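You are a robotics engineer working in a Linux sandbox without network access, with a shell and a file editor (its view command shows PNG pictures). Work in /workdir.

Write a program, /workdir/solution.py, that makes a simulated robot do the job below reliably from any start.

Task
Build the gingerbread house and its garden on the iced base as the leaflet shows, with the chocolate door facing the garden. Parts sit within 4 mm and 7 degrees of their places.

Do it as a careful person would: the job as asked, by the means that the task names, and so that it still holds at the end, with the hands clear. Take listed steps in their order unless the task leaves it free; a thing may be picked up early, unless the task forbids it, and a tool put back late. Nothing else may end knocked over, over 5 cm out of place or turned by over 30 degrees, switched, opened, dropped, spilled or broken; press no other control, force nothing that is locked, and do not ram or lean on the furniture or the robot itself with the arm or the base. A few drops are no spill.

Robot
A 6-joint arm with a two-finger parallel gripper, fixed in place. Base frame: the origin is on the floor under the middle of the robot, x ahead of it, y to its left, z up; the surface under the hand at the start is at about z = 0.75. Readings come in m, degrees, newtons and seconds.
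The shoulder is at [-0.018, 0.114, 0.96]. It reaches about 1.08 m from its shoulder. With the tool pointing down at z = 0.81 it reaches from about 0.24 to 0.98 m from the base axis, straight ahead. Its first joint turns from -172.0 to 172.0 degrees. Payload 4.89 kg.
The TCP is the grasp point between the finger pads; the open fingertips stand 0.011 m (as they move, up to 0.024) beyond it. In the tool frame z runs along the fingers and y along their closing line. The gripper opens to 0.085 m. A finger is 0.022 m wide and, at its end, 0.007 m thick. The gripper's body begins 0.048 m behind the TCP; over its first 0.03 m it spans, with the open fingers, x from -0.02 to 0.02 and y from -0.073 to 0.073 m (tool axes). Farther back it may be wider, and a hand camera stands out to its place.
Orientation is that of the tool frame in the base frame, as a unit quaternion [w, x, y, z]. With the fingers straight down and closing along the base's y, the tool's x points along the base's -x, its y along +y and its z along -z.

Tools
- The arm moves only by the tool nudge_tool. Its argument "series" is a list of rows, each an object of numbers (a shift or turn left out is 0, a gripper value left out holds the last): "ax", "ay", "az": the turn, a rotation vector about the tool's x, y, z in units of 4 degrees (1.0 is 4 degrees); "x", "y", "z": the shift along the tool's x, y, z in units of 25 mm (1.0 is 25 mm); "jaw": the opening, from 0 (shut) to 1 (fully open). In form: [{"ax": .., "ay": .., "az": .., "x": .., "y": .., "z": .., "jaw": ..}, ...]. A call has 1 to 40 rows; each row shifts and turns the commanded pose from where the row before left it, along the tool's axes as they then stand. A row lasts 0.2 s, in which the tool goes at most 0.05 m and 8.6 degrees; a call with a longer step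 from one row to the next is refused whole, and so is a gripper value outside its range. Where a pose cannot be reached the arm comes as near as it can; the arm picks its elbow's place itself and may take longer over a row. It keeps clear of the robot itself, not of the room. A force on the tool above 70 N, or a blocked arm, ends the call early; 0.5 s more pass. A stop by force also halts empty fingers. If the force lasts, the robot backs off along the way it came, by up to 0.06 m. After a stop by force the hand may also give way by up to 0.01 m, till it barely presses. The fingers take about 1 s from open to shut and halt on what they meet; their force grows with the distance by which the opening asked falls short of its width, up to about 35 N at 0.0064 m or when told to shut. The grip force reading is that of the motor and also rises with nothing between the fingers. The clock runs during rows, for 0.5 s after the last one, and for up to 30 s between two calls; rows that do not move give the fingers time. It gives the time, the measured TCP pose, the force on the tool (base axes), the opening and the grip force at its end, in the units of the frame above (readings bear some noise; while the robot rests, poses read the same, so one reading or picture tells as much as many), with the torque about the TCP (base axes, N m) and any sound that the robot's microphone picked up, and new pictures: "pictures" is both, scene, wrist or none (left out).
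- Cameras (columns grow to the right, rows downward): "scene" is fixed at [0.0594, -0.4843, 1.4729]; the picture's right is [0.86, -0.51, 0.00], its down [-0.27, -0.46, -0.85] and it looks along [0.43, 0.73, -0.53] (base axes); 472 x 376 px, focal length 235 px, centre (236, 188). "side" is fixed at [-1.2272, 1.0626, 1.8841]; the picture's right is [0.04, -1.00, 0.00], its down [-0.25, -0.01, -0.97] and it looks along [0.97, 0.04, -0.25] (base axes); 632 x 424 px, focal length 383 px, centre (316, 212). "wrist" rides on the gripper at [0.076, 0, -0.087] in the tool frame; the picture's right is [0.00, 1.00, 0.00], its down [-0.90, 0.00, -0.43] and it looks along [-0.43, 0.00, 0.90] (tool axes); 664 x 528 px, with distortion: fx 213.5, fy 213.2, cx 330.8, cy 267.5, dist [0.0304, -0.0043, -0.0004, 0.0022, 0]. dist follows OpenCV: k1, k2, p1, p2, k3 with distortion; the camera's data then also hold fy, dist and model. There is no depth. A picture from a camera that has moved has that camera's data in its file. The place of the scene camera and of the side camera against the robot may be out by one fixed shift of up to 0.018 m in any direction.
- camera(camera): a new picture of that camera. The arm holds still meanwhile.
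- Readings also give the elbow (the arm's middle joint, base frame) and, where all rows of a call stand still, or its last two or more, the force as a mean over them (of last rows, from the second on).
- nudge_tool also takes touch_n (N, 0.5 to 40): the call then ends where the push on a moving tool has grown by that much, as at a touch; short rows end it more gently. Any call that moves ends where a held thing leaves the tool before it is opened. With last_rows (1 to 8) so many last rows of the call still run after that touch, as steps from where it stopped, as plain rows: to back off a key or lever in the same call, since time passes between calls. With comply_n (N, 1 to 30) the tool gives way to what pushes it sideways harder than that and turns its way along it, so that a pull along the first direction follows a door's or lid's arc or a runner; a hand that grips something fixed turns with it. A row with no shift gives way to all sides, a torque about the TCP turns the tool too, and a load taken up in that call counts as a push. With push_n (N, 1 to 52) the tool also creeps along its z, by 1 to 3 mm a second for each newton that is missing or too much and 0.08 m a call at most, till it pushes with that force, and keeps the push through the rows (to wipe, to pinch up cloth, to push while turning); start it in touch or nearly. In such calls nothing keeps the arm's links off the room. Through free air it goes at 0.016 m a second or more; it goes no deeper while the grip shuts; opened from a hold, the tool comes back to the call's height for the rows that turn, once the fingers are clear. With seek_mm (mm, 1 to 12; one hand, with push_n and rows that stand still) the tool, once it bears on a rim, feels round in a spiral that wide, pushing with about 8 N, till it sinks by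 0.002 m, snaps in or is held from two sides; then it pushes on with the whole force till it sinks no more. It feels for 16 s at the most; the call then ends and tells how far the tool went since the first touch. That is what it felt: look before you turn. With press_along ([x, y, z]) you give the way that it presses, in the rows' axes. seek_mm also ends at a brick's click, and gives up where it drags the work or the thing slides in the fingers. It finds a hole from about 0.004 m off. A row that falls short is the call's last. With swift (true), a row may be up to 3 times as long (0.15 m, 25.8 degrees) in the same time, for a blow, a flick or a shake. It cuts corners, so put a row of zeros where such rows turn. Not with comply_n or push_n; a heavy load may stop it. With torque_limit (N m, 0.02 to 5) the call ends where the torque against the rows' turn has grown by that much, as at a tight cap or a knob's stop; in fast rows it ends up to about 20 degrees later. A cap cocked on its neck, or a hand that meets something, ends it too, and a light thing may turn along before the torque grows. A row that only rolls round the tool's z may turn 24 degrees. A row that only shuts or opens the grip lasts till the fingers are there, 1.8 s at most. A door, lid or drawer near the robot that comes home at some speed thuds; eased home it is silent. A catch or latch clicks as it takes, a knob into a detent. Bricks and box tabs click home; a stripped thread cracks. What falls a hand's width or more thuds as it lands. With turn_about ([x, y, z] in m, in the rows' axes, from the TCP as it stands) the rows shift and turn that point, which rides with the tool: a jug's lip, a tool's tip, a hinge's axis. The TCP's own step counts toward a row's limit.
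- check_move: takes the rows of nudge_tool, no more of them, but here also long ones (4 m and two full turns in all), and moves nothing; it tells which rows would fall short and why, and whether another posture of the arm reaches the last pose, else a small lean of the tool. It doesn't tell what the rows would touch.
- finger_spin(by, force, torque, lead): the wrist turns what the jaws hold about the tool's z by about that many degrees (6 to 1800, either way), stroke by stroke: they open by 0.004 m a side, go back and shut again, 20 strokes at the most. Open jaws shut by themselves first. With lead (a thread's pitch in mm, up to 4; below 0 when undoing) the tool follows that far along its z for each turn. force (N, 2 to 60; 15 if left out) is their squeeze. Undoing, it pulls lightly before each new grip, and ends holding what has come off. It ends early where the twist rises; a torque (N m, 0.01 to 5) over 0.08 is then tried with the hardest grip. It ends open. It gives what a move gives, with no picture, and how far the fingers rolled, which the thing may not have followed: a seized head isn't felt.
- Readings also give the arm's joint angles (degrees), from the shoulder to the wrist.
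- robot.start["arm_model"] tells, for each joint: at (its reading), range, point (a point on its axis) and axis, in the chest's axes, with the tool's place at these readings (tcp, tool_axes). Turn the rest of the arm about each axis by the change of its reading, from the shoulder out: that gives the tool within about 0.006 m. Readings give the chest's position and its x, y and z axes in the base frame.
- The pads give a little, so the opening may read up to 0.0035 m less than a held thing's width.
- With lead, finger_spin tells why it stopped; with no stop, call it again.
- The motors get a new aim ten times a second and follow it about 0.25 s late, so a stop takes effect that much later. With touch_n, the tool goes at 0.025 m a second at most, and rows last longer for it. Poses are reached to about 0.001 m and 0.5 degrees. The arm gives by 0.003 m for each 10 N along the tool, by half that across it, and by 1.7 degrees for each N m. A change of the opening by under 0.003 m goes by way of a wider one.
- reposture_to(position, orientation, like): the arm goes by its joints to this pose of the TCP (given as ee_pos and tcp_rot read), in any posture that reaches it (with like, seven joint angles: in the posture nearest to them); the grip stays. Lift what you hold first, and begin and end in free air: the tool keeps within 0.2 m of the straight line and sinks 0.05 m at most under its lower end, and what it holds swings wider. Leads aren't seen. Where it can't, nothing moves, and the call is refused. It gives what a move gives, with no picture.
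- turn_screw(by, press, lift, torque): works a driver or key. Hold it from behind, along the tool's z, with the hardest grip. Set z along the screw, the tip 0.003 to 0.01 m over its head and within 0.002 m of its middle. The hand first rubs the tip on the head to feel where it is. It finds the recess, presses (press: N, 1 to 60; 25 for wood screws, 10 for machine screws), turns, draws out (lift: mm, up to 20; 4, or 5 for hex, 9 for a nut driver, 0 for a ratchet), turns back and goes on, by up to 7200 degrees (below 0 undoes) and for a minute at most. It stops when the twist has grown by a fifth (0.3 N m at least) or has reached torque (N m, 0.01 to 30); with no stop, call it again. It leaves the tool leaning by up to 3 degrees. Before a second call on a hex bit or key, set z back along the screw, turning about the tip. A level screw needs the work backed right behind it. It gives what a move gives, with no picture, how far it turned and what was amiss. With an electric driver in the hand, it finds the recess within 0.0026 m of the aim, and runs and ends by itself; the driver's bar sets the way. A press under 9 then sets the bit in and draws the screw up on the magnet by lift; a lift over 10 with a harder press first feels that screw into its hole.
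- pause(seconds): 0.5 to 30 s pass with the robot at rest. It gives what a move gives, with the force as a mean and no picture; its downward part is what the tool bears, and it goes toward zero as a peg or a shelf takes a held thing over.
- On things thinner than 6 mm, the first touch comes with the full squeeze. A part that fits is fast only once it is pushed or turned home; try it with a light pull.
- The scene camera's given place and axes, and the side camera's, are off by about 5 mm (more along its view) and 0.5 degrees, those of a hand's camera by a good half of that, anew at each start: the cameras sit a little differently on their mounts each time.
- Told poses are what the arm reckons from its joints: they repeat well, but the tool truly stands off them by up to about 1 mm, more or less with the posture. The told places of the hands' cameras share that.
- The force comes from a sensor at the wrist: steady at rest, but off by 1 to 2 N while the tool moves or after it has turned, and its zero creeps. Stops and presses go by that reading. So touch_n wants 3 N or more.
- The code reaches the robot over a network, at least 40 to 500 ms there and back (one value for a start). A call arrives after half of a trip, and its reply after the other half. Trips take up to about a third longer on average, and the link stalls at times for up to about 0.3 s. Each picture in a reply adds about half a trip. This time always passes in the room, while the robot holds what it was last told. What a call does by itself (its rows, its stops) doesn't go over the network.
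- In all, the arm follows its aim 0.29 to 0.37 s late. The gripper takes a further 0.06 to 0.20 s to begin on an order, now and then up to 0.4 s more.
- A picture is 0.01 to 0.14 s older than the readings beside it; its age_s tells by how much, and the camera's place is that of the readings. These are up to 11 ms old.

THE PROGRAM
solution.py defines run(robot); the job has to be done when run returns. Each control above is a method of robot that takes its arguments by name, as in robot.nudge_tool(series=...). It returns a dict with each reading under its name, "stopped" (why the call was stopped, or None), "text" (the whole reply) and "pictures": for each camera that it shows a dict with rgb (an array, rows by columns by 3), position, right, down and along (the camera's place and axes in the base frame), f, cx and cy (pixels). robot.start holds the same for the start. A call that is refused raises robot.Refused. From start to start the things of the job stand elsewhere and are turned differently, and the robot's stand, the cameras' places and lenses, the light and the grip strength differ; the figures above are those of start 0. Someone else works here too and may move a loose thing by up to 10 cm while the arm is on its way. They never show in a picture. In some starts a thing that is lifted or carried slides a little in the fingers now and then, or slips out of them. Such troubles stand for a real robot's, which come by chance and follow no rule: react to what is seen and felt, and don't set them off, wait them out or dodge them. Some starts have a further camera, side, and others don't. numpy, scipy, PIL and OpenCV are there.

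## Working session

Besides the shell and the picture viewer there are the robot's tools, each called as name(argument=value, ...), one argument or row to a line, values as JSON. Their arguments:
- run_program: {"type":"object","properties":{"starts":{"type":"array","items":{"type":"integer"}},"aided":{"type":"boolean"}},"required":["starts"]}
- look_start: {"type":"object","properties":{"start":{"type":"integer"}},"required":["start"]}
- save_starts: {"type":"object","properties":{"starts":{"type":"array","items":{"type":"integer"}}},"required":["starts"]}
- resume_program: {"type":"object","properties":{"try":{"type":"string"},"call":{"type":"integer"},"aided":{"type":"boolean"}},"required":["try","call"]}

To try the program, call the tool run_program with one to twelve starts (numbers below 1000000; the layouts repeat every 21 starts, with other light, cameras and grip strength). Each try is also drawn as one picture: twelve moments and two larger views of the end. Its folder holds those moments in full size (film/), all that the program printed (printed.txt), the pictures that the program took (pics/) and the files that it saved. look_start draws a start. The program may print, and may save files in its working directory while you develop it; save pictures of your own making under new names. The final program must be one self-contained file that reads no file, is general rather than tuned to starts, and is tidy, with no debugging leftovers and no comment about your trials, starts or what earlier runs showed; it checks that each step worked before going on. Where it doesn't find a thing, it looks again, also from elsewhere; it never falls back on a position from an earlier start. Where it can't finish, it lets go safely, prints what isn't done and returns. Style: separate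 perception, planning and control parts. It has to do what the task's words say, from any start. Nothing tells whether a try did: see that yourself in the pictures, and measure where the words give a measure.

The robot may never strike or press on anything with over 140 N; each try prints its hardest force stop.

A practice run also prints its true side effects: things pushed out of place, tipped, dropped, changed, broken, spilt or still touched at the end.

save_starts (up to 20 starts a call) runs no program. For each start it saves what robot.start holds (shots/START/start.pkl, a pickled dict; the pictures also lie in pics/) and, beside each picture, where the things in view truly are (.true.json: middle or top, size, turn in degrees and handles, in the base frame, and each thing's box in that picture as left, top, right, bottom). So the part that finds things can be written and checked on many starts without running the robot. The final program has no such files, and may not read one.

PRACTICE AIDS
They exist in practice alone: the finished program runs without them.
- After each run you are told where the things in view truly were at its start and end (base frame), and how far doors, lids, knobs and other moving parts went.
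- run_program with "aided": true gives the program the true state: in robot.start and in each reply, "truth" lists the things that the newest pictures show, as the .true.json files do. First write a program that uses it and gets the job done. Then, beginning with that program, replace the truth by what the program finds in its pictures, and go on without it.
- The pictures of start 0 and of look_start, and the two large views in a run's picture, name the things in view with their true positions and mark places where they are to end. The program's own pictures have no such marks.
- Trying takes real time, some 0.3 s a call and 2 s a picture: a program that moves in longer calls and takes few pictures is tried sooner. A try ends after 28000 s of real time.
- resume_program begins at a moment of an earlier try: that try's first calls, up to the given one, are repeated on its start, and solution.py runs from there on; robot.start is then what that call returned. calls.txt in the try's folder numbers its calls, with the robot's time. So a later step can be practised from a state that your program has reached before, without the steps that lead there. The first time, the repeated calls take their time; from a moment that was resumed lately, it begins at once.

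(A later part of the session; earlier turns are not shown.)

```bash
cd /workdir; cat src/20_kit.py
```

```text
# ======================================================================================= kit model

BASE_HEIGHT = 0.776                      # of the iced top over the floor, roughly
BOARD, TABLE = -18 * MM, -26 * MM        # in the kit frame
PITCH = 38.0                             # of the roof
BALL_RADIUS, STICK = 12 * MM, 50 * MM    # of a cake pop; the stick is counted from the ball's middle

BASE_SLOTS = [oblong(side * x, y, width, length) for side in (-1, 1)
              for x, y, width, length in ((43, 40, 9.1, 126.6), (86, -50, 21.6, 9.1), (62, -103, 61.6, 9.1))]
BASE_HOLES = [ring(side * 36, -58, 6.8, 8) for side in (-1, 1)]
BASE_PATH = [ring(0, -28 - 24 * k, 15.9, 16) for k in range(4)]
BOARD_OUTLINE = block(0, -20, 760, 340, -26, -18)
RACKS = -180, -225, -275, -325, 180, 225, 275, 320
FIXTURES = Shape(block(0, 0, 240, 250, -18, 0), block(250, -50, 100, 28, -18, -4),
                 *[block(x, y, 8, 6, -18, -4) for x in (205, 295) for y in (-139, -121)],
                 *[block(x + side * 7, 55, 5, 50, -18, -10) for x in RACKS for side in (-1, 1)])
OUT_OF_BOUNDS = Shape(Prism([(188, -26), (250, 245), (420, 245), (420, -26)], -300, 300, SIDEWAYS),
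                      block(480, 0, 80, 800, 590, 600))


def on_slope(down, up):
    """The point of a gable that is `down` its slope from the apex and `up` off that slope."""
    c, s = np.cos(np.radians(PITCH)), np.sin(np.radians(PITCH))
    return down * c + up * s, 101 - down * s + up * c


def plate(half_outline):
    return Shape(Prism(mirrored(half_outline), -4, 4))


@dataclass(eq=False)
class Kind:
    """A kind of part.  Lengths are in millimetres."""
    name: str
    shape: Shape
    tint: tuple          # its shares of red and green under white light
    width: float         # where it is gripped
    squeeze: float       # the opening to ask for: enough to hold it, too little to crush it
    tips: float          # the height in its own frame to which the fingertips go down
    lead_in: float       # the way that it goes into its place


GINGER = 0.51, 0.305
WALL = Kind("wall", plate([(61, 0), (62.5, 1.5), (62.5, 73), (50, 73), (47.7, 70), (47.7, 38), (38.3, 38),
                           (38.3, 70), (36, 73)]), GINGER, 8, 5.5, 55, 10)
GABLE = Kind("gable", plate([(36, 0), (38.3, 3), (38.3, 28), (47.7, 28), (47.7, 3), (50, 0), (62.5, 0), (62.5, 52.2),
                             on_slope(53, 0), on_slope(53, 8), on_slope(51, 11), on_slope(43, 11), on_slope(41, 8),
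                             on_slope(41, 0), (0, 101)]), GINGER, 8, 5.5, 75, 63)
ROOF = Kind("roof panel", Shape(block(0, 0, 92, 136, 0, 8), rough=[Prism(ring(0, 0, 22, 12), 8, 28, LYING)]),
            GINGER, 22, 19.3, 11, 11)
CANDY = Kind("candy stick", Shape(Prism(ring(0, 0, 12), -65, 65)), (0.6, 0.19), 12, 10, -3, 4)
TREE = Kind("tree", plate([(10, 0), (10, 18), (26, 18), (13, 39.5), (20, 39.5), (8, 60), (14, 60), (0, 82)]),
            (0.25, 0.475), 8, 6.9, 52, 10)
POP = Kind("cake pop", Shape(Ball(24), Prism(ring(0, 0, 6, 16), -50, -11, LYING)), (0.42, 0.26), 24, 22.9, -6, 10)
FENCE = Kind("fence", plate([(28.5, 0), (30, 1.5), (30, 38.5), (24, 45), (18, 38.5), (18, 28), (14, 28), (14, 38.5),
                             (8, 45), (2, 38.5), (2, 28)]), (0.445, 0.355), 8, 6.9, 25, 10)
PLATES = WALL, GABLE, TREE, FENCE


@dataclass(eq=False)
class Part:
    """A part, where it is thought to be (None if unknown), and the poses in which it would sit right."""
    kind: Kind
    pose: np.ndarray
    seats: list
    seated: bool = False


def leaflet():
    """The parts in the order of building.  Their first poses only tell where to look for them."""
    def at(x, y, z, yaw=0):
        return shift(x * MM, y * MM, z * MM) @ turn(z=yaw)

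    def spun(seat, count=2):
        return [seat @ turn(z=360 * k / count) for k in range(count)]

    racks, sides = iter(at(x, 55, -18, 90) for x in RACKS), (1, -1)
    eave, height = on_slope(47, 0)
    return [*[Part(WALL, next(racks), spun(at(43 * side, 40, -10, 90))) for side in sides],
            *[Part(GABLE, next(racks), spun(at(0, y, 0))) for y in (-3, 83)],
            *[Part(ROOF, at(x, -110, -18), spun(at(eave * side, 40, height) @ turn(y=PITCH * side)))
              for x, side in zip((-195, -320), sides)],
            Part(CANDY, at(250, -130, -6, 90), spun(at(0, 40, 109.5))),
            *[Part(TREE, next(racks), spun(at(-86 * side, -50, -10))) for side in sides],
            *[Part(POP, None, spun(at(-36 * side, -58, 40), 24)) for side in sides],
            *[Part(FENCE, next(racks), spun(at(-62 * side, -103, -10))) for side in sides]]


# ---------------------------------------------------------------------------------------- the hand

CAMERA_BODY = Shape(Prism([(37, -145), (37, -120), (62, -92), (91, -78), (106, -112)], -18, 18))
WRIST_JOINT = Shape(Ball(130))
DOWN = turn(y=180)


def hand(x, y, z, heading, lean=0.0):
    """A tool pose.  The camera looks toward `heading`; `lean` swings the fingers that way."""
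    return shift(x, y, z) @ turn(z=heading) @ turn(y=-lean) @ DOWN


def fingertip(opening):
    """How far the fingertips stand beyond the TCP."""
    return np.sqrt(0.0575 ** 2 - (opening / 2 - 0.0057) ** 2) - 0.033


@lru_cache(None)
def gripper(opening):
    """The gripper's shape in the tool frame."""
    h, t = opening / 2 / MM, fingertip(opening) / MM
    knuckle = np.interp(opening, [0, 0.04, 0.085], [55, 61, 62]), np.interp(opening, [0, 0.085], [-63, -87])
    finger = [(h, t), (h + 8, t), (h + 14, t - 22), (h + 15, t - 37), (h, t - 37)]
    joint = [(h, t - 37), (h + 20, t - 37), (h + 32, t - 47), (knuckle[0] + 7, knuckle[1] + 3),
             (knuckle[0] + 5, knuckle[1] - 7), (20, -90), (7, -78), (h, t - 50)]
    link = [(h + 1, t - 40), (h + 14, t - 40), (20, -78), (7, -78)]
    prisms = [Prism(ring(0, 0, 78, 12), -190, -66, LYING), block(0, 0, 38, 36, -66, -50),
              block(-48, 0, 21, 44, -135, -85)]
    for side in (-1, 1):
        for outline, half in ((finger, 11), (joint, 14), (link, 19.5)):
            prisms.append(Prism([(side * y, z) for y, z in outline], -half, half, SIDEWAYS))
    return Shape(*prisms)
```

```bash
cd /workdir; cat src/30_perception.py
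```

```text
# ====================================================================================== perception

CAMERA_MOUNT = shift(0.076, 0, -0.087) @ turn(y=-25.5) @ turn(z=90)


@dataclass
class Rig:
    """What is calibrated: the kit frame in the robot's frame, the camera on the tool, and its white balance."""
    kit: np.ndarray = field(default_factory=lambda: shift(z=BASE_HEIGHT))
    mount: np.ndarray = field(default_factory=CAMERA_MOUNT.copy)
    gain: np.ndarray = field(default_factory=lambda: np.ones(3))


def reading_pose(reply):
    """The tool's pose in the robot's frame; the wrist camera's axes, where given, are the finer reading."""
    T = shift(*reply["ee_pos"])
    picture = (reply.get("pictures") or {}).get("wrist")
    if picture:
        axes = np.array([picture[k] for k in ("right", "down", "along")]).T
        T[:3, :3] = Rotation.from_matrix(axes).as_matrix() @ CAMERA_MOUNT[:3, :3].T
    else:
        T[:3, :3] = Rotation.from_quat(np.roll(reply["tcp_rot"], -1)).as_matrix()
    return T


class Shot:
    """A wrist picture.  `told` is the tool's pose by the arm's reckoning, `tool` the best estimate of it."""

    def __init__(self, reply, rig):
        picture = reply["pictures"]["wrist"]
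        self.rgb = (np.asarray(picture["rgb"]) * rig.gain).astype(np.float32)
        self.focal = np.array([picture["f"], picture.get("fy", picture["f"])])
        self.centre = np.array([picture["cx"], picture["cy"]])
        self.distortion = np.asarray(picture.get("dist", np.zeros(5)), float)
        self.tool = self.told = inv(rig.kit) @ reading_pose(reply)
        self.mount, self.gripper = rig.mount, gripper(round(reply["width"], 4))

    @property
    def camera(self):
        return self.tool @ self.mount

    @property
    def eye(self):
        return self.camera[:3, 3]

    def project(self, points, camera=None):
        q = apply(inv(self.camera if camera is None else camera), points)
        depth = np.maximum(q[..., 2], 0.3 * np.abs(q[..., :2]).max(-1) + 1e-6)
        x, y = q[..., 0] / depth, q[..., 1] / depth
        k1, k2, p1, p2, k3 = self.distortion
        r = np.minimum(x * x + y * y, 4.5)
        gain = 1 + r * (k1 + r * (k2 + r * k3))
        return np.stack([x * gain + 2 * p1 * x * y + p2 * (r + 2 * x * x),
                         y * gain + 2 * p2 * x * y + p1 * (r + 2 * y * y)], -1) * self.focal + self.centre

    def rays(self, pixels):
        """Unit directions of view through the pixels."""
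        flat = (np.reshape(pixels, (-1, 1, 2)) - self.centre) / self.focal
        flat = cv2.undistortPoints(flat, np.eye(3), self.distortion)[:, 0]
        return unit(np.c_[flat, np.ones(len(flat))]) @ self.camera[:3, :3].T

    def sample(self, pixels, image=None, smooth=cv2.INTER_LINEAR):
        spots = np.asarray(pixels, np.float32)
        values = cv2.remap(self.rgb if image is None else image, spots.reshape(-1, spots.shape[-2], 2), None, smooth,
                           borderMode=cv2.BORDER_REPLICATE)
        return values.reshape(spots.shape[:-1] + values.shape[2:])

    def framed(self, pixels, margin=5):
        return ((pixels > margin) & (pixels < np.array(self.rgb.shape[1::-1]) - 1 - margin)).all(-1)

    def mask(self, things=(), margin=3):
        """The pixels that the gripper and the things, given as (shape, pose), may cover."""
        mask = np.zeros(self.rgb.shape[:2], np.uint8)
        for shape, at in [(self.gripper, self.tool), *things]:
            for solid in shape.solids:
                pixels = self.project(apply(at, solid.vertices))
                if self.framed(pixels, -100).any():
                    cv2.fillConvexPoly(mask, cv2.convexHull(np.round(pixels).astype(np.int32)), 1)
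        return cv2.dilate(mask, np.ones((2 * margin + 1,) * 2, np.uint8))

    def sees(self, points, things=()):
        """Which points show in the picture, past the gripper and the things."""
        seen = self.framed(self.project(points))
        for shape, at in [(self.gripper, self.tool), *things]:
            local, eye = apply(inv(at), points), apply(inv(at), self.eye)
            for solid in shape.solids:
                if seen.any():
                    seen[seen] = ~solid.blocks(local[seen], eye)
        return seen

    def normals(self, points, along):
        """Pixels of edge samples, and unit normals of the edges in the picture."""
        pixels = self.project(points)
        tangent = unit(self.project(points + along * 0.1 * MM) - pixels)
        return pixels, tangent[..., ::-1] * [-1, 1]

    def find_edges(self, pixels, normals, reach, rising=False):
        """Where the clearest edge lies along each normal, and how strong it is."""
        steps = np.arange(-reach - 2, reach + 2.01, 0.25)
        line = pixels[:, None] + normals[:, None] * steps[:, None]
        tangent = (normals[:, ::-1] * [1, -1])[:, None]
        profile = np.mean([self.sample(line + k * tangent, smooth=cv2.INTER_CUBIC) for k in (-1, 0, 1)], 0)
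        slope = 4 * gaussian_filter1d(profile, 2, axis=1, order=1)
        strength = slope.mean(2) if rising else np.sqrt((slope ** 2).mean(2))
        peaks = (strength[:, 1:-1] >= strength[:, :-2]) & (strength[:, 1:-1] > strength[:, 2:])
        merit = peaks * strength[:, 1:-1] * (np.abs(steps[1:-1]) <= reach) / (1 + (steps[1:-1] / reach) ** 2)
        rows, i = np.arange(len(pixels)), merit.argmax(1) + 1
        a, b, c = (strength[rows, i + k] for k in (-1, 0, 1))
        offset = steps[i] + 0.25 * np.clip((a - c) / (2 * (a - 2 * b + c) - 1e-9), -1, 1)
        return pixels + normals * offset[:, None], np.where(merit.max(1) > 0, b, 0)

    def top_view(self, level, things=()):
        """The picture laid out on a level plane: the cells' places, their colours, and which are in plain view."""
        axis = np.arange(-0.55, 0.55, CELL)
        x, y = np.meshgrid(axis + self.tool[0, 3], axis + self.tool[1, 3])
        places = np.dstack([x, y, np.full_like(x, level)])
        pixels = self.project(places)
        seen = self.framed(pixels) & (self.sample(pixels, self.mask(things), cv2.INTER_NEAREST) == 0)
        return places, self.sample(pixels), seen


CELL = 2.5 * MM      # of top views


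def match_pattern(places, evidence, outlines, half):
    """The level pose at which the outlines best match the evidence of a top view, and the match (0 to 1)."""
    noise = np.random.default_rng(0).normal(0, 0.01, evidence.shape)
    evidence = (cv2.GaussianBlur(evidence, (0, 0), 1.5) + noise).astype(np.float32)
    best = None, 0.0
    for yaw in range(0, 360, 3):
        pattern = np.zeros((2 * half + 1,) * 2, np.float32)
        for outline in outlines:
            corners = np.array(outline) * MM @ turn(z=yaw)[:2, :2].T / CELL + half
            cv2.fillPoly(pattern, [np.round(corners * 16).astype(np.int32)], 1.0, shift=4)
        match = cv2.matchTemplate(evidence, cv2.GaussianBlur(pattern, (0, 0), 1.5), cv2.TM_CCOEFF_NORMED)
        _, score, _, (column, row) = cv2.minMaxLoc(match)
        if score > best[1]:
            best = shift(*places[row + half, column + half]) @ turn(z=yaw), score
    return best


def solve(misfit, start, spread, softness):
    """Robust least squares on pixel misfits, with each unknown held toward zero by its spread."""
    def residuals(v):
        r = misfit(v)
        return np.r_[np.sign(r) * softness * np.sqrt(np.log1p((r / softness) ** 2)), v / spread]

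    return least_squares(residuals, start, x_scale=spread, max_nfev=25).x


# ------------------------------------------------------------------------------------ the iced base

def base_edges():
    """Samples on the edges of the iced top: points, directions, and normals toward the icing."""
    rows = []
    rims = [(o, 0, 1) for o in BASE_SLOTS + BASE_HOLES] + [(o, 0.8, 1) for o in BASE_PATH]
    for outline, height, sign in rims + [(oblong(0, 0, 240.2, 250.2), 0, -1)]:
        corners = np.c_[outline, np.full(len(outline), height)] * MM
        for a, b in zip(corners, np.roll(corners, -1, 0)):
            count, along = max(1, int(np.linalg.norm(b - a) / (4 * MM))), unit(b - a)
            rows += [(point, along, sign * np.cross(along, [0, 0, 1])) for point in between(a, b, count)]
    return np.array(rows).transpose(1, 0, 2)


BASE_EDGES = base_edges()


def match_base(shot, base, reach, things=()):
    """Edge points of the iced top, the pixels where they were found, their normals, and the share of the
    visible ones that were found."""
    points, along, toward_icing = BASE_EDGES
    seen = shot.sees(apply(base, points), things)
    if seen.sum() < 10:
        return points[:0], np.zeros((0, 2)), np.zeros((0, 2)), 0.0
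    placed = apply(base, points[seen])
    pixels, normals = shot.normals(placed, along[seen] @ base[:3, :3].T)
    icing = shot.project(placed + toward_icing[seen] @ base[:3, :3].T * 0.1 * MM) - pixels
    normals *= np.sign((icing * normals).sum(1))[:, None]
    found, strength = shot.find_edges(pixels, normals, reach, rising=True)
    good = strength > 4
    return points[seen][good], found[good], normals[good], good.mean()


def spot_base(shot):
    """A rough pose of the iced base from its pattern of slots, and how well that matched (0 to 1)."""
    places, colours, seen = shot.top_view(0.0)
    grey = colours.min(2)
    around = cv2.morphologyEx(grey, cv2.MORPH_CLOSE, np.ones((9, 9), np.uint8))
    dark = np.clip((around - grey) / (around + 20), 0, 0.4) * seen
    on_white = np.clip(around / np.percentile(around[seen], 98), 0, 1) ** 2
    return match_pattern(places, dark * on_white, BASE_SLOTS + BASE_HOLES + BASE_PATH, 55)


def register(shot, reaches=(4, 2, 1.5), slack=1.5, twist=0.15, things=()):
    """The base's pose as this shot shows it, and the number of edge points that bear it out."""
    v = np.zeros(6)
    for reach in reaches:
        points, found, normals, _ = match_base(shot, step(v), reach, things)
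        if len(points) < 30:
            return np.eye(4), 0
        misfit = lambda v: ((shot.project(apply(step(v), points)) - found) * normals).sum(1)
        v = solve(misfit, v, np.array([slack] * 3 + [min(twist, 0.3)] * 2 + [twist]), reach / 4)
    return step(v), int((np.abs(misfit(v)) < 0.7).sum())


def calibrate(shots, rig):
    """A better rig from several shots of the base, and the share of the base's edges that bear it out."""
    def unpack(v):
        cameras = [shot.tool @ step(v[10 + 6 * i:16 + 6 * i]) @ CAMERA_MOUNT @ step(v[4:10])
                   for i, shot in enumerate(shots)]
        return step([*v[:3], 0, 0, v[3]]), cameras

    def misfit(v):
        base, cameras = unpack(v)
        return np.concatenate([((shot.project(apply(base, points), camera) - found) * normals).sum(1)
                               for shot, camera, (points, found, normals, _) in zip(shots, cameras, matches)])

    own = [register(shot, (10, 6, 3, 2), 20, 3)[0] for shot in shots]
    matches = [match_base(shot, base, 2) for shot, base in zip(shots, own)]
    if min(len(match[0]) for match in matches) < 30:
        return rig, 0.0
    spread = np.array([50, 50, 20, 10] + [6] * 3 + [0.6] * 3 + ([0.3] * 3 + [0.05] * 3) * len(shots))
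    v = solve(misfit, solve(misfit, 0 * spread, spread, 5.0), spread, 0.5)
    share = (np.abs(misfit(v)) < 0.7).mean() * np.mean([match[3] for match in matches])
    spots = grid(np.arange(-100, 101, 20), np.arange(-80, 121, 20), [0]) * MM
    icing = [shot.sample(shot.project(p[shot.sees(p)])) for shot, p in zip(shots, (apply(b, spots) for b in own))]
    gain = rig.gain * 170 / np.median(np.vstack(icing), 0)
    return Rig(rig.kit @ unpack(v)[0], CAMERA_MOUNT @ step(v[4:10]), gain), share
```

```bash
cd /workdir; cat src/35_parts.py; cat src/90_debug.py; cat dev/lib.py
```

```text
# ---------------------------------------------------------------------------------------- the parts

def likeness(colours, tint):
    """How well the colours match a tint, given as shares of red and green (0 to 1)."""
    shares = (colours[..., :2] + 1) / (colours.sum(-1, keepdims=True) + 3)
    grey = np.array([1 / 3, 1 / 3])
    way = np.subtract(tint, grey)
    depth = (shares - grey) @ way / (way @ way)
    aside = np.abs(cross2(shares - grey, way)) / (way @ way) / np.maximum(depth, 0.5)
    return np.clip((depth - 0.5) / 0.25, 0, 1) * np.clip((0.3 - aside) / 0.12, 0, 1)


def traces(shot, shape, pose, others):
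    """The contour samples of a shape that show in the shot, in the shape's frame."""
    contours = shape.contours(apply(inv(pose), shot.eye))
    seen = shot.sees(apply(pose, contours[0] + 0.3 * MM * contours[2]), [(shape, pose), *others])
    return [column[seen] for column in contours]


def flanks(shot, samples, poses, reach):
    """For each pose, the colours just inside and just outside the contour samples."""
    points, along, out, _ = samples
    turns = poses[:, :3, :3].transpose(0, 2, 1)
    placed = points @ turns + poses[:, None, :3, 3]
    pixels, normals = shot.normals(placed, along @ turns)
    outward = shot.project(placed + out @ turns * 0.1 * MM) - pixels
    normals *= np.sign((outward * normals).sum(-1, keepdims=True)) * reach
    return shot.sample(pixels - normals), shot.sample(pixels + normals)


def contrast(a, b):
    return np.tanh(np.abs(a - b).sum(-1) / (0.15 * (a + b).sum(-1) + 15))


def refine(shots, shape, place, start, slack, others):
    """Fits the numbers v of the pose place(v) to nearby edges; also gives the share of the rim that they bear out."""
    def misfit(v):
        pose = place(v)
        return np.concatenate([((shot.project(apply(pose, points)) - found) * normals).sum(1)
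                               for shot, points, found, normals, _ in matches])

    v = start
    for reach in (3, 2, 1.5):
        pose, matches, expected = place(v), [], 0
        for shot in shots:
            points, along, _, rim = traces(shot, shape, pose, others)
            if len(points) < 4:
                continue
            pixels, normals = shot.normals(apply(pose, points), along @ pose[:3, :3].T)
            found, strength = shot.find_edges(pixels, normals, reach)
            good = strength > 2.5
            matches.append((shot, points[good], found[good], normals[good], rim[good]))
            expected += rim.sum()
        if expected < 4:
            return v, 0.0
        v = solve(misfit, v, slack, reach / 4)
    return v, ((np.abs(misfit(v)) < 0.8) & np.concatenate([match[4] for match in matches])).sum() / expected


def tinted(shot, kind, pose, others):
    """The share of the part's visible rim that has the kind's tint."""
    samples = traces(shot, kind.shape, pose, others)
    if samples[3].sum() < 4:
        return 0.0
    return likeness(flanks(shot, samples, pose[None], 2.5)[0][0, samples[3]], kind.tint).mean()


def fit(shots, kind, guess, slack, others=(), pivot=None):
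    """The pose of a part near a guess and how well the shots bear it out (0 to 1).

    `slack` is how far the pose may be off, as six numbers in the axes of `pivot` (the part's own if left out)."""
    pivot = guess if pivot is None else pivot
    slack, rest = np.array(slack, float), inv(pivot) @ guess
    place = lambda v: pivot @ step(v) @ rest
    random = np.random.default_rng(0)
    elite = np.zeros((1, 6))
    for scatter, reach in ((1.0, 3.0), (0.4, 2.0), (0.15, 1.5), (0.06, 1.0)):
        tries = np.vstack([elite, random.choice(elite, 1200) + random.normal(0, scatter, (1200, 6)) * slack])
        poses = np.tile(np.eye(4), (len(tries), 1, 1))
        poses[:, :3, :3] = Rotation.from_rotvec(tries[:, 3:], degrees=True).as_matrix()
        poses[:, :3, 3] = tries[:, :3] * MM
        merit = -0.5 * ((tries / slack) ** 2).sum(1)
        for shot in shots:
            samples = traces(shot, kind.shape, place(elite[0]), others)
            if len(samples[0]):
                inner, outer = flanks(shot, samples, pivot @ poses @ rest, reach)
                colouring = likeness(inner, kind.tint) - 0.5 * likeness(outer, kind.tint)
                merit += (contrast(inner, outer) + 0.5 * samples[3] * colouring).sum(1)
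        elite = tries[np.argsort(-merit)[:30]]
    v, support = refine(shots, kind.shape, place, elite[0], slack, others)
    return place(v), support * min(1.0, tinted(shots[-1], kind, place(v), others) / 0.3)


def find_balls(shot):
    """Rough middles of the cake pops' balls in the shot, from their sizes in it."""
    pink = (likeness(cv2.GaussianBlur(shot.rgb, (0, 0), 1), POP.tint) > 0.4).astype(np.uint8)
    pink = cv2.morphologyEx(pink, cv2.MORPH_OPEN, np.ones((5, 5), np.uint8))
    middles = []
    for blob in cv2.findContours(pink, cv2.RETR_EXTERNAL, cv2.CHAIN_APPROX_NONE)[0]:
        rays = shot.rays(blob[:, 0])
        facing = swing([0, 0, 1], rays.mean(0))
        flat = (apply(inv(facing), rays)[:, :2] * 1000).astype(np.float32)
        middle, radius = cv2.minEnclosingCircle(flat)
        if cv2.contourArea(flat) > 0.45 * np.pi * radius ** 2:
            ray = apply(facing, unit(np.array([*middle, 1000])))
            middles.append(shot.eye + ray * BALL_RADIUS / (radius / 1000 + 0.3 / shot.focal[0]))
    return middles


def aim_stick(shots, middle, allowed):
    """The pose of a pop with its ball at `middle`, with the allowed stick direction that the shots show best."""
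    directions = unit(Ball(2).skin(0.045 * MM))
    directions = directions[allowed(directions)]
    lengths = np.r_[np.linspace(16, 48, 14), 53, 55, 57] * MM
    axis = middle + directions[:, None] * lengths[:, None]
    merit = np.zeros(len(directions))
    for shot in shots:
        across = unit(np.cross(directions[:, None], axis - shot.eye)) * 4.5 * MM
        pixels = shot.project(axis)
        hidden = shot.sample(pixels, shot.mask([(BALL.shape, shift(*middle))], 0), cv2.INTER_NEAREST)
        core, left, right = (shot.sample(shot.project(axis + side * across)) for side in (0, -1, 1))
        white = np.clip(1.5 - np.abs(core / (core.mean(-1, keepdims=True) + 1) - [1.02, 1, 0.97]).sum(-1) * 6, 0, 1)
        ridge = np.minimum(contrast(core, left), contrast(core, right)) * white * (hidden == 0)
        merit += ridge @ np.where(lengths < STICK, 1, -1)
    return shift(*middle) @ swing([0, 0, -1], directions[merit.argmax()])


BALL = replace(POP, shape=Shape(POP.shape.solids[0]))


def locate_pop(shots, middle, others):
    """The pose of a resting pop whose ball is near `middle`, and how well the shots bear it out."""
    sight = shift(*middle) @ swing([0, 0, 1], unit(middle - shots[-1].eye))
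    middle = fit(shots, BALL, shift(*middle), (2, 2, 10, 0.01, 0.01, 0.01), others, sight)[0][:3, 3]
    rests = lambda directions: np.abs(middle[2] + STICK * directions[:, 2] + 10 * MM) < 18 * MM
    if not TABLE < middle[2] < 55 * MM:
        return None, 0.0
    return fit(shots, POP, aim_stick(shots, middle, rests), (1, 1, 1, 3, 3, 0.01), others)


# ---- debug wrapper
import pickle as _pk, time as _tm, traceback as _tb
np.set_printoptions(precision=2, suppress=True, floatmode='fixed', sign=' ', linewidth=200)
_LOG = open("log.txt", "w")
def note(*a):
    print(*a, file=_LOG, flush=True)
def six(T): return np.r_[T[:3, 3] * 1000, rotvec(T)]
class _Spy:
    def __init__(s, robot):
        s._r = robot; s.start = robot.start; s.Refused = robot.Refused; s.calls = []; s.n = 0; s.job = None
    def __getattr__(s, name):
        f = getattr(s._r, name)
        def g(**k):
            o = f(**k); s.n += 1
            d = {a: b for a, b in o.items() if a != 'pictures'}
            d['pictures'] = {c: {a: b for a, b in p.items() if a != 'rgb'} for c, p in (o.get('pictures') or {}).items()}
            for c, p in d['pictures'].items(): p['sum'] = int(np.asarray(o['pictures'][c]['rgb'], np.int64).sum())
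            d['call'] = name; d['args'] = k; d['n'] = s.n
            j = getattr(s, 'job', None)
            if j is not None and getattr(j, 'kit', None) is not None:
                d['kit'] = j.kit; d['mount'] = j.mount
                T = inv(j.kit) @ reading_pose(o); where = f"{T[:3,3]*1000} h{bearing(-T[:3,0]):.0f}"
            else: where = str(o.get('ee_pos'))
            s.calls.append(d)
            extra = [l for l in o['text'].split('\n') if l.split(':')[0] not in ('time','ee_pos','tcp_rot','wrist_force','wrist_torque','width','gripper_force','joint angles','elbow','chest position','chest axes','pictures') and not l.startswith(('joints allow','truth'))]
            if name != 'check_move':
                note(f"  #{s.n} t{o.get('time')} {name[:5]}{len(k.get('series',[])) or ''} {where} F{o.get('wrist_force')} w{o.get('width')} g{o.get('gripper_force')}", 'PIC' if d['pictures'] else '', *[f'{a}={b}' for a, b in k.items() if a not in ('series','pictures','camera')], *extra)
            return o
        return g
_run = run
_init = Job.__init__
def _init2(self, robot):
    robot.job = self; _init(self, robot)
Job.__init__ = _init2
def run(robot):
    spy = _Spy(robot); t = _tm.time()
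    try: _run(spy)
    except Exception:
        note(_tb.format_exc()); raise
    finally:
        _pk.dump(spy.calls, open('calls.pkl', 'wb')); note('real time', _tm.time() - t, 'cpu', _tm.process_time())
import glob,pickle,json,os,sys,time
for _f in sorted(glob.glob('/workdir/src/[0-9]*.py')):
    if not _f.endswith('debug.py'): exec(compile(open(_f).read(),_f,'exec'))
np.set_printoptions(precision=2,suppress=True,floatmode='fixed',sign=' ',linewidth=180)
def six(T): return np.r_[T[:3,3]*1000,rotvec(T)]
def rundir(k,s='*'): return k if isinstance(k,str) else sorted(glob.glob('/workdir/runs/%03d_start%s'%(k,s)))[0]
class Run:
    def __init__(s,k,start='*'):
        s.dir=rundir(k,start); s.calls={c['n']:c for c in pickle.load(open(s.dir+'/calls.pkl','rb'))}
        s.files=sorted(glob.glob(s.dir+'/pics/*_wrist.png')); s.pics=[n for n,c in s.calls.items() if 'wrist' in c['pictures']]
        s.map=dict(zip(s.pics[::-1],s.files[::-1]))
        s.rig=Rig(s.last['kit'],s.last['mount'],s.last.get('gain',np.ones(3)*1.1))
    def reply(s,n):
        c=dict(s.calls[n]); rgb=cv2.imread(s.map[n])[:,:,::-1]
        assert int(rgb.astype(np.int64).sum())==c['pictures']['wrist']['sum']
        c['pictures']={'wrist':dict(c['pictures']['wrist'],rgb=rgb)}; return c
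    @property
    def last(s): return s.calls[max(s.calls)]
    @property
    def kit(s): return s.rig.kit
    def shot(s,n): return Shot(s.reply(n),s.rig)
def bgr(shot,gain=1.25): return np.ascontiguousarray(np.clip(shot.rgb[:,:,::-1]*gain,0,255).astype(np.uint8))
def sheet(ims,cols=3,out='/tmp/a.png',scale=1,labels=None):
    ims=[cv2.resize(i,None,fx=scale,fy=scale,interpolation=cv2.INTER_CUBIC if scale>=1 else cv2.INTER_AREA) for i in ims]
    h=max(i.shape[0] for i in ims); w=max(i.shape[1] for i in ims); W=np.zeros((-(-len(ims)//cols)*h,cols*w,3),np.uint8)
    for k,i in enumerate(ims):
        if labels: cv2.putText(i,str(labels[k]),(4,16),0,0.55,(0,255,255),2)
        W[k//cols*h:k//cols*h+i.shape[0],k%cols*w:k%cols*w+i.shape[1]]=i
    cv2.imwrite(out,W)
def show(r,ns,cols=4,scale=0.75,box=(0,0,664,440),out='/tmp/a.png'):
    r=r if isinstance(r,Run) else Run(r); sheet([bgr(r.shot(n))[box[1]:box[3],box[0]:box[2]] for n in ns],cols,out,scale,ns)
def overlay(shot,things,box=None,scale=3,others=(),gain=1.4):
    box=box or (0,0,664,528); im=cv2.resize(bgr(shot,gain)[box[1]:box[3],box[0]:box[2]],None,fx=scale,fy=scale,interpolation=cv2.INTER_CUBIC)
    for shape,at in things:
        P,_,N,rim=shape.contours(apply(inv(at),shot.eye)); seen=shot.sees(apply(at,P+N*0.0003),list(things)+list(others))
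        if seen.any():
            for u,k in zip((shot.project(apply(at,P[seen]))-box[:2]+0.5)*scale-0.5,rim[seen]): cv2.circle(im,tuple(np.round(u).astype(int)),1,(255,255,0) if k else (0,255,255),-1)
    return im
def rect(shot,at,xr,zr,res=0.00017,gain=1.6,y=0):
    import cam0
    class C:
        pic={'rgb':np.clip(shot.rgb,0,255).astype(np.uint8)}; proj=staticmethod(shot.project)
    return cam0.ortho(C,apply(at,[0,y,0]),at[:3,0],at[:3,2],xr,zr,res,gain)
def start_shot(k):
    d=pickle.load(open(f'/workdir/shots/{k}/start.pkl','rb')); return Shot(d,Rig())
```

```bash
cd /workdir; cat /tmp/src_old/50_control.py; echo ------; sed -n '/^class Arm/,$p' runs/009_start0/solution.py | head -330
```

```text
# ========================================================================================= control

FULL_OPENING = 0.085
DOWN = turn(y=180)


def hand(x, y, z, heading, lean=0.0):
    """A tool pose.  The camera looks toward `heading`; `lean` swings the fingers that way."""
    return shift(x, y, z) @ turn(z=heading) @ turn(y=-lean) @ DOWN


def split_turn(T):
    """A tool orientation as a tilt (rotation vector) and a heading that the last joint can reach."""
    tilt = swing([0, 0, -1], T[:3, 2])
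    return rotvec(tilt), wrap(bearing(-(inv(tilt) @ T)[:3, 0]), bearing(T[:3, 3]) - 13)


class Arm:
    """Moves the tool through poses in the robot's frame and keeps the newest readings."""

    def __init__(self, robot):
        self.robot, self.reply = robot, robot.start
        self.goal = self.pose

    @property
    def pose(self):
        return reading_pose(self.reply)

    @property
    def opening(self):
        return self.reply["width"]

    @property
    def force(self):
        return np.array(self.reply["wrist_force"])

    def path(self, poses, stride, swivel):
        """Poses a row apart on straight lines from the commanded pose through the given ones."""
        path = [self.goal]
        for end in poses:
            start = path[-1]
            (tilt0, heading0), (tilt1, heading1) = split_turn(start), split_turn(end)
            way = end[:3, 3] - start[:3, 3]
            angle = np.hypot(np.linalg.norm(tilt1 - tilt0), heading1 - heading0)
            count = max(1, int(np.ceil(max(np.linalg.norm(way) / stride, angle / swivel))))
            for t in np.arange(1, count + 1) / count:
                path.append(shift(*start[:3, 3] + t * way) @ turn(*tilt0 + t * (tilt1 - tilt0))
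                            @ turn(z=heading0 + t * (heading1 - heading0)) @ DOWN)
        return path

    @staticmethod
    def rows(path):
        steps = (inv(a) @ b for a, b in zip(path, path[1:]))
        return [dict(zip(("x", "y", "z", "ax", "ay", "az"), map(float, np.r_[d[:3, 3] / 0.025, rotvec(d) / 4])))
                for d in steps]

    def move(self, *poses, stride=0.04, swivel=7.5, opening=None, look=False, **options):
        """Goes through the poses; tells whether the last one was reached without a stop."""
        path = self.path(poses, stride, swivel)
        rows = self.rows(path + path[-1:] * 2)
        if opening is not None:
            rows[0]["jaw"] = float(min(1.0, opening / FULL_OPENING))
        while rows:
            now, rows = rows[:40], rows[40:]
            if look and not rows:
                options["pictures"] = "wrist"
            self.reply = self.robot.nudge_tool(series=now, **options)
            if self.reply["stopped"]:
                self.goal = self.pose
                return False
        self.goal = path[-1]
        return True

    def grip(self, opening, look=False):
        options = {"pictures": "wrist"} if look else {}
        self.reply = self.robot.nudge_tool(series=[{"jaw": float(min(1.0, opening / FULL_OPENING))}], **options)

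    def snap(self):
        self.reply = self.robot.camera(camera="wrist")
        return self.reply

------
class Arm:
    """Moves the tool through poses in the robot's frame and keeps the newest readings."""

    def __init__(self, robot):
        self.robot, self.reply = robot, robot.start
        self.goal = self.pose

    @property
    def pose(self):
        return reading_pose(self.reply)

    @property
    def opening(self):
        return self.reply["width"]

    @property
    def force(self):
        return np.array(self.reply["wrist_force"])

    def path(self, poses, stride, swivel):
        """Poses a row apart on straight lines from the commanded pose through the given ones."""
        path = [self.goal]
        for end in poses:
            start = path[-1]
            (tilt0, heading0), (tilt1, heading1) = split_turn(start), split_turn(end)
            way = end[:3, 3] - start[:3, 3]
            angle = np.hypot(np.linalg.norm(tilt1 - tilt0), heading1 - heading0)
            count = max(1, int(np.ceil(max(np.linalg.norm(way) / stride, angle / swivel))))
            for t in np.arange(1, count + 1) / count:
                path.append(shift(*start[:3, 3] + t * way) @ turn(*tilt0 + t * (tilt1 - tilt0))
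                            @ turn(z=heading0 + t * (heading1 - heading0)) @ DOWN)
        return path

    @staticmethod
    def rows(path):
        steps = (inv(a) @ b for a, b in zip(path, path[1:]))
        return [dict(zip(("x", "y", "z", "ax", "ay", "az"), map(float, np.r_[d[:3, 3] / 0.025, rotvec(d) / 4])))
                for d in steps]

    def move(self, *poses, stride=0.04, swivel=7.5, opening=None, look=False, **options):
        """Goes through the poses; tells whether the last one was reached without a stop."""
        path = self.path(poses, stride, swivel)
        rows = self.rows(path + path[-1:] * 2)
        if opening is not None:
            rows[0]["jaw"] = float(min(1.0, opening / FULL_OPENING))
        while rows:
            now, rows = rows[:40], rows[40:]
            if look and not rows:
                options["pictures"] = "wrist"
            self.reply = self.robot.nudge_tool(series=now, **options)
            if self.reply["stopped"]:
                self.goal = self.pose
                return False
        self.goal = path[-1]
        return True

    def grip(self, opening, look=False):
        options = {"pictures": "wrist"} if look else {}
        self.reply = self.robot.nudge_tool(series=[{"jaw": float(min(1.0, opening / FULL_OPENING))}], **options)

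    def snap(self):
        self.reply = self.robot.camera(camera="wrist")
        return self.reply

class Job:
    def __init__(self, robot):
        self.arm, self.kit, self.mount = Arm(robot), None, CAMERA_MOUNT
    def go(self,*poses,**k): return self.arm.move(*[self.kit@p for p in poses],**k)
    def look(self,*poses,**k):
        self.go(*poses,look=True,**k); return Shot(self.arm.reply,self.mount)
def run(robot):
    j=Job(robot)
    b=[t for t in robot.start['truth'] if t['name']=='iced base'][0]
    j.kit=shift(b['centre'][0],b['centre'][1],0.776)@turn(z=b['yaw'])
    def pops():
        return [(apply(inv(j.kit),t['centre'])*1000,t['size'],t['yaw']+45,t['tilt']) for t in j.arm.reply.get('truth',[]) if t['name']=='cake pop']
    up=lambda T,z:shift(0,0,z-T[2,3])@T
    j.look(hand(0.23,-0.05,0.16,90)); P=pops(); print(P)
    mode={0.569:0,0.534:1,0.675:2}[b['centre'][0]]
    g=hand(0.28,-0.05,0.034+0.017,90)
    j.go(up(g,0.14),opening=0.034); j.go(g,stride=0.02)
    for w in ([24,23.5,23,22.6,22.2,21.8],[23,23,23,23],[22.5,22.5,22.5])[mode]:
        j.arm.grip(w*MM); a=j.arm.reply
        j.look(shift(0,0,0.006)@g,stride=0.003); c=j.arm.reply; held=[p for p in pops() if p[0][0]>260]
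        j.go(g,stride=0.003); j.arm.grip(0.029,look=True)
        print(w,a['width'],a['gripper_force'],c['width'],c['gripper_force'],a['stopped'],held,[p for p in pops() if p[0][0]>260])
    j.go(up(g,0.14),opening=0.034)
    c,_,yaw,_=[p for p in P if p[3]>50][0]; d=np.array([np.cos(np.radians(yaw+90)),np.sin(np.radians(yaw+90)),0])
    ball=c*MM-0.0187*d; h=yaw+90
    if h>200 or h<-100: h=wrap(h+180)
    print('ball',ball,d,h)
    if mode==1:
        p=ball+0.026*d; g=hand(p[0],p[1],BOARD+0.0012+fingertip(0.006),h); w=0.0045
    else:
        g=hand(ball[0],ball[1],BOARD+0.005+fingertip(0.024),h); w=(0.023,0,0.0225)[mode]
    j.look(up(g,0.14)); j.go(up(g,0.05),opening=0.034 if mode!=1 else 0.016); j.look(g,stride=0.005,touch_n=4)
    j.arm.grip(w,look=True); print(j.arm.reply['width'],j.arm.reply['gripper_force'],pops())
    j.look(up(g,0.10),stride=0.01); print(j.arm.reply['width'],j.arm.reply['gripper_force'],pops())
    j.look(up(g,0.15)@turn(y=30),up(g,0.10),stride=0.04); print(j.arm.reply['width'],j.arm.reply['gripper_force'],pops())
    j.go(g,stride=0.01,touch_n=4); j.arm.grip(0.032); j.look(up(g,0.10)); print(pops())


# ---- debug wrapper
import pickle as _pk, time as _tm, traceback as _tb
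np.set_printoptions(precision=2, suppress=True, floatmode='fixed', sign=' ', linewidth=200)
_LOG = open("log.txt", "w")
def note(*a):
    print(*a, file=_LOG, flush=True)
def six(T): return np.r_[T[:3, 3] * 1000, rotvec(T)]
class _Spy:
    def __init__(s, robot):
        s._r = robot; s.start = robot.start; s.Refused = robot.Refused; s.calls = []; s.n = 0; s.job = None
    def __getattr__(s, name):
        f = getattr(s._r, name)
        def g(**k):
            o = f(**k); s.n += 1
            d = {a: b for a, b in o.items() if a != 'pictures'}
            d['pictures'] = {c: {a: b for a, b in p.items() if a != 'rgb'} for c, p in (o.get('pictures') or {}).items()}
            for c, p in d['pictures'].items(): p['sum'] = int(np.asarray(o['pictures'][c]['rgb'], np.int64).sum())
            d['call'] = name; d['args'] = k; d['n'] = s.n
            j = getattr(s, 'job', None)
            if j is not None and getattr(j, 'kit', None) is not None:
                d['kit'] = j.kit; d['mount'] = j.mount
                T = inv(j.kit) @ reading_pose(o); where = f"{T[:3,3]*1000} h{bearing(-T[:3,0]):.0f}"
            else: where = str(o.get('ee_pos'))
            s.calls.append(d)
            extra = [l for l in o['text'].split('\n') if l.split(':')[0] not in ('time','ee_pos','tcp_rot','wrist_force','wrist_torque','width','gripper_force','joint angles','elbow','chest position','chest axes','pictures') and not l.startswith(('joints allow','truth'))]
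            if name != 'check_move':
                note(f"  #{s.n} t{o.get('time')} {name[:5]}{len(k.get('series',[])) or ''} {where} F{o.get('wrist_force')} w{o.get('width')} g{o.get('gripper_force')}", 'PIC' if d['pictures'] else '', *[f'{a}={b}' for a, b in k.items() if a not in ('series','pictures','camera')], *extra)
            return o
        return g
_run = run
_init = Job.__init__
def _init2(self, robot):
    robot.job = self; _init(self, robot)
Job.__init__ = _init2
def run(robot):
    spy = _Spy(robot); t = _tm.time()
    try: _run(spy)
    except Exception:
        note(_tb.format_exc()); raise
    finally:
        _pk.dump(spy.calls, open('calls.pkl', 'wb')); note('real time', _tm.time() - t, 'cpu', _tm.process_time())
```

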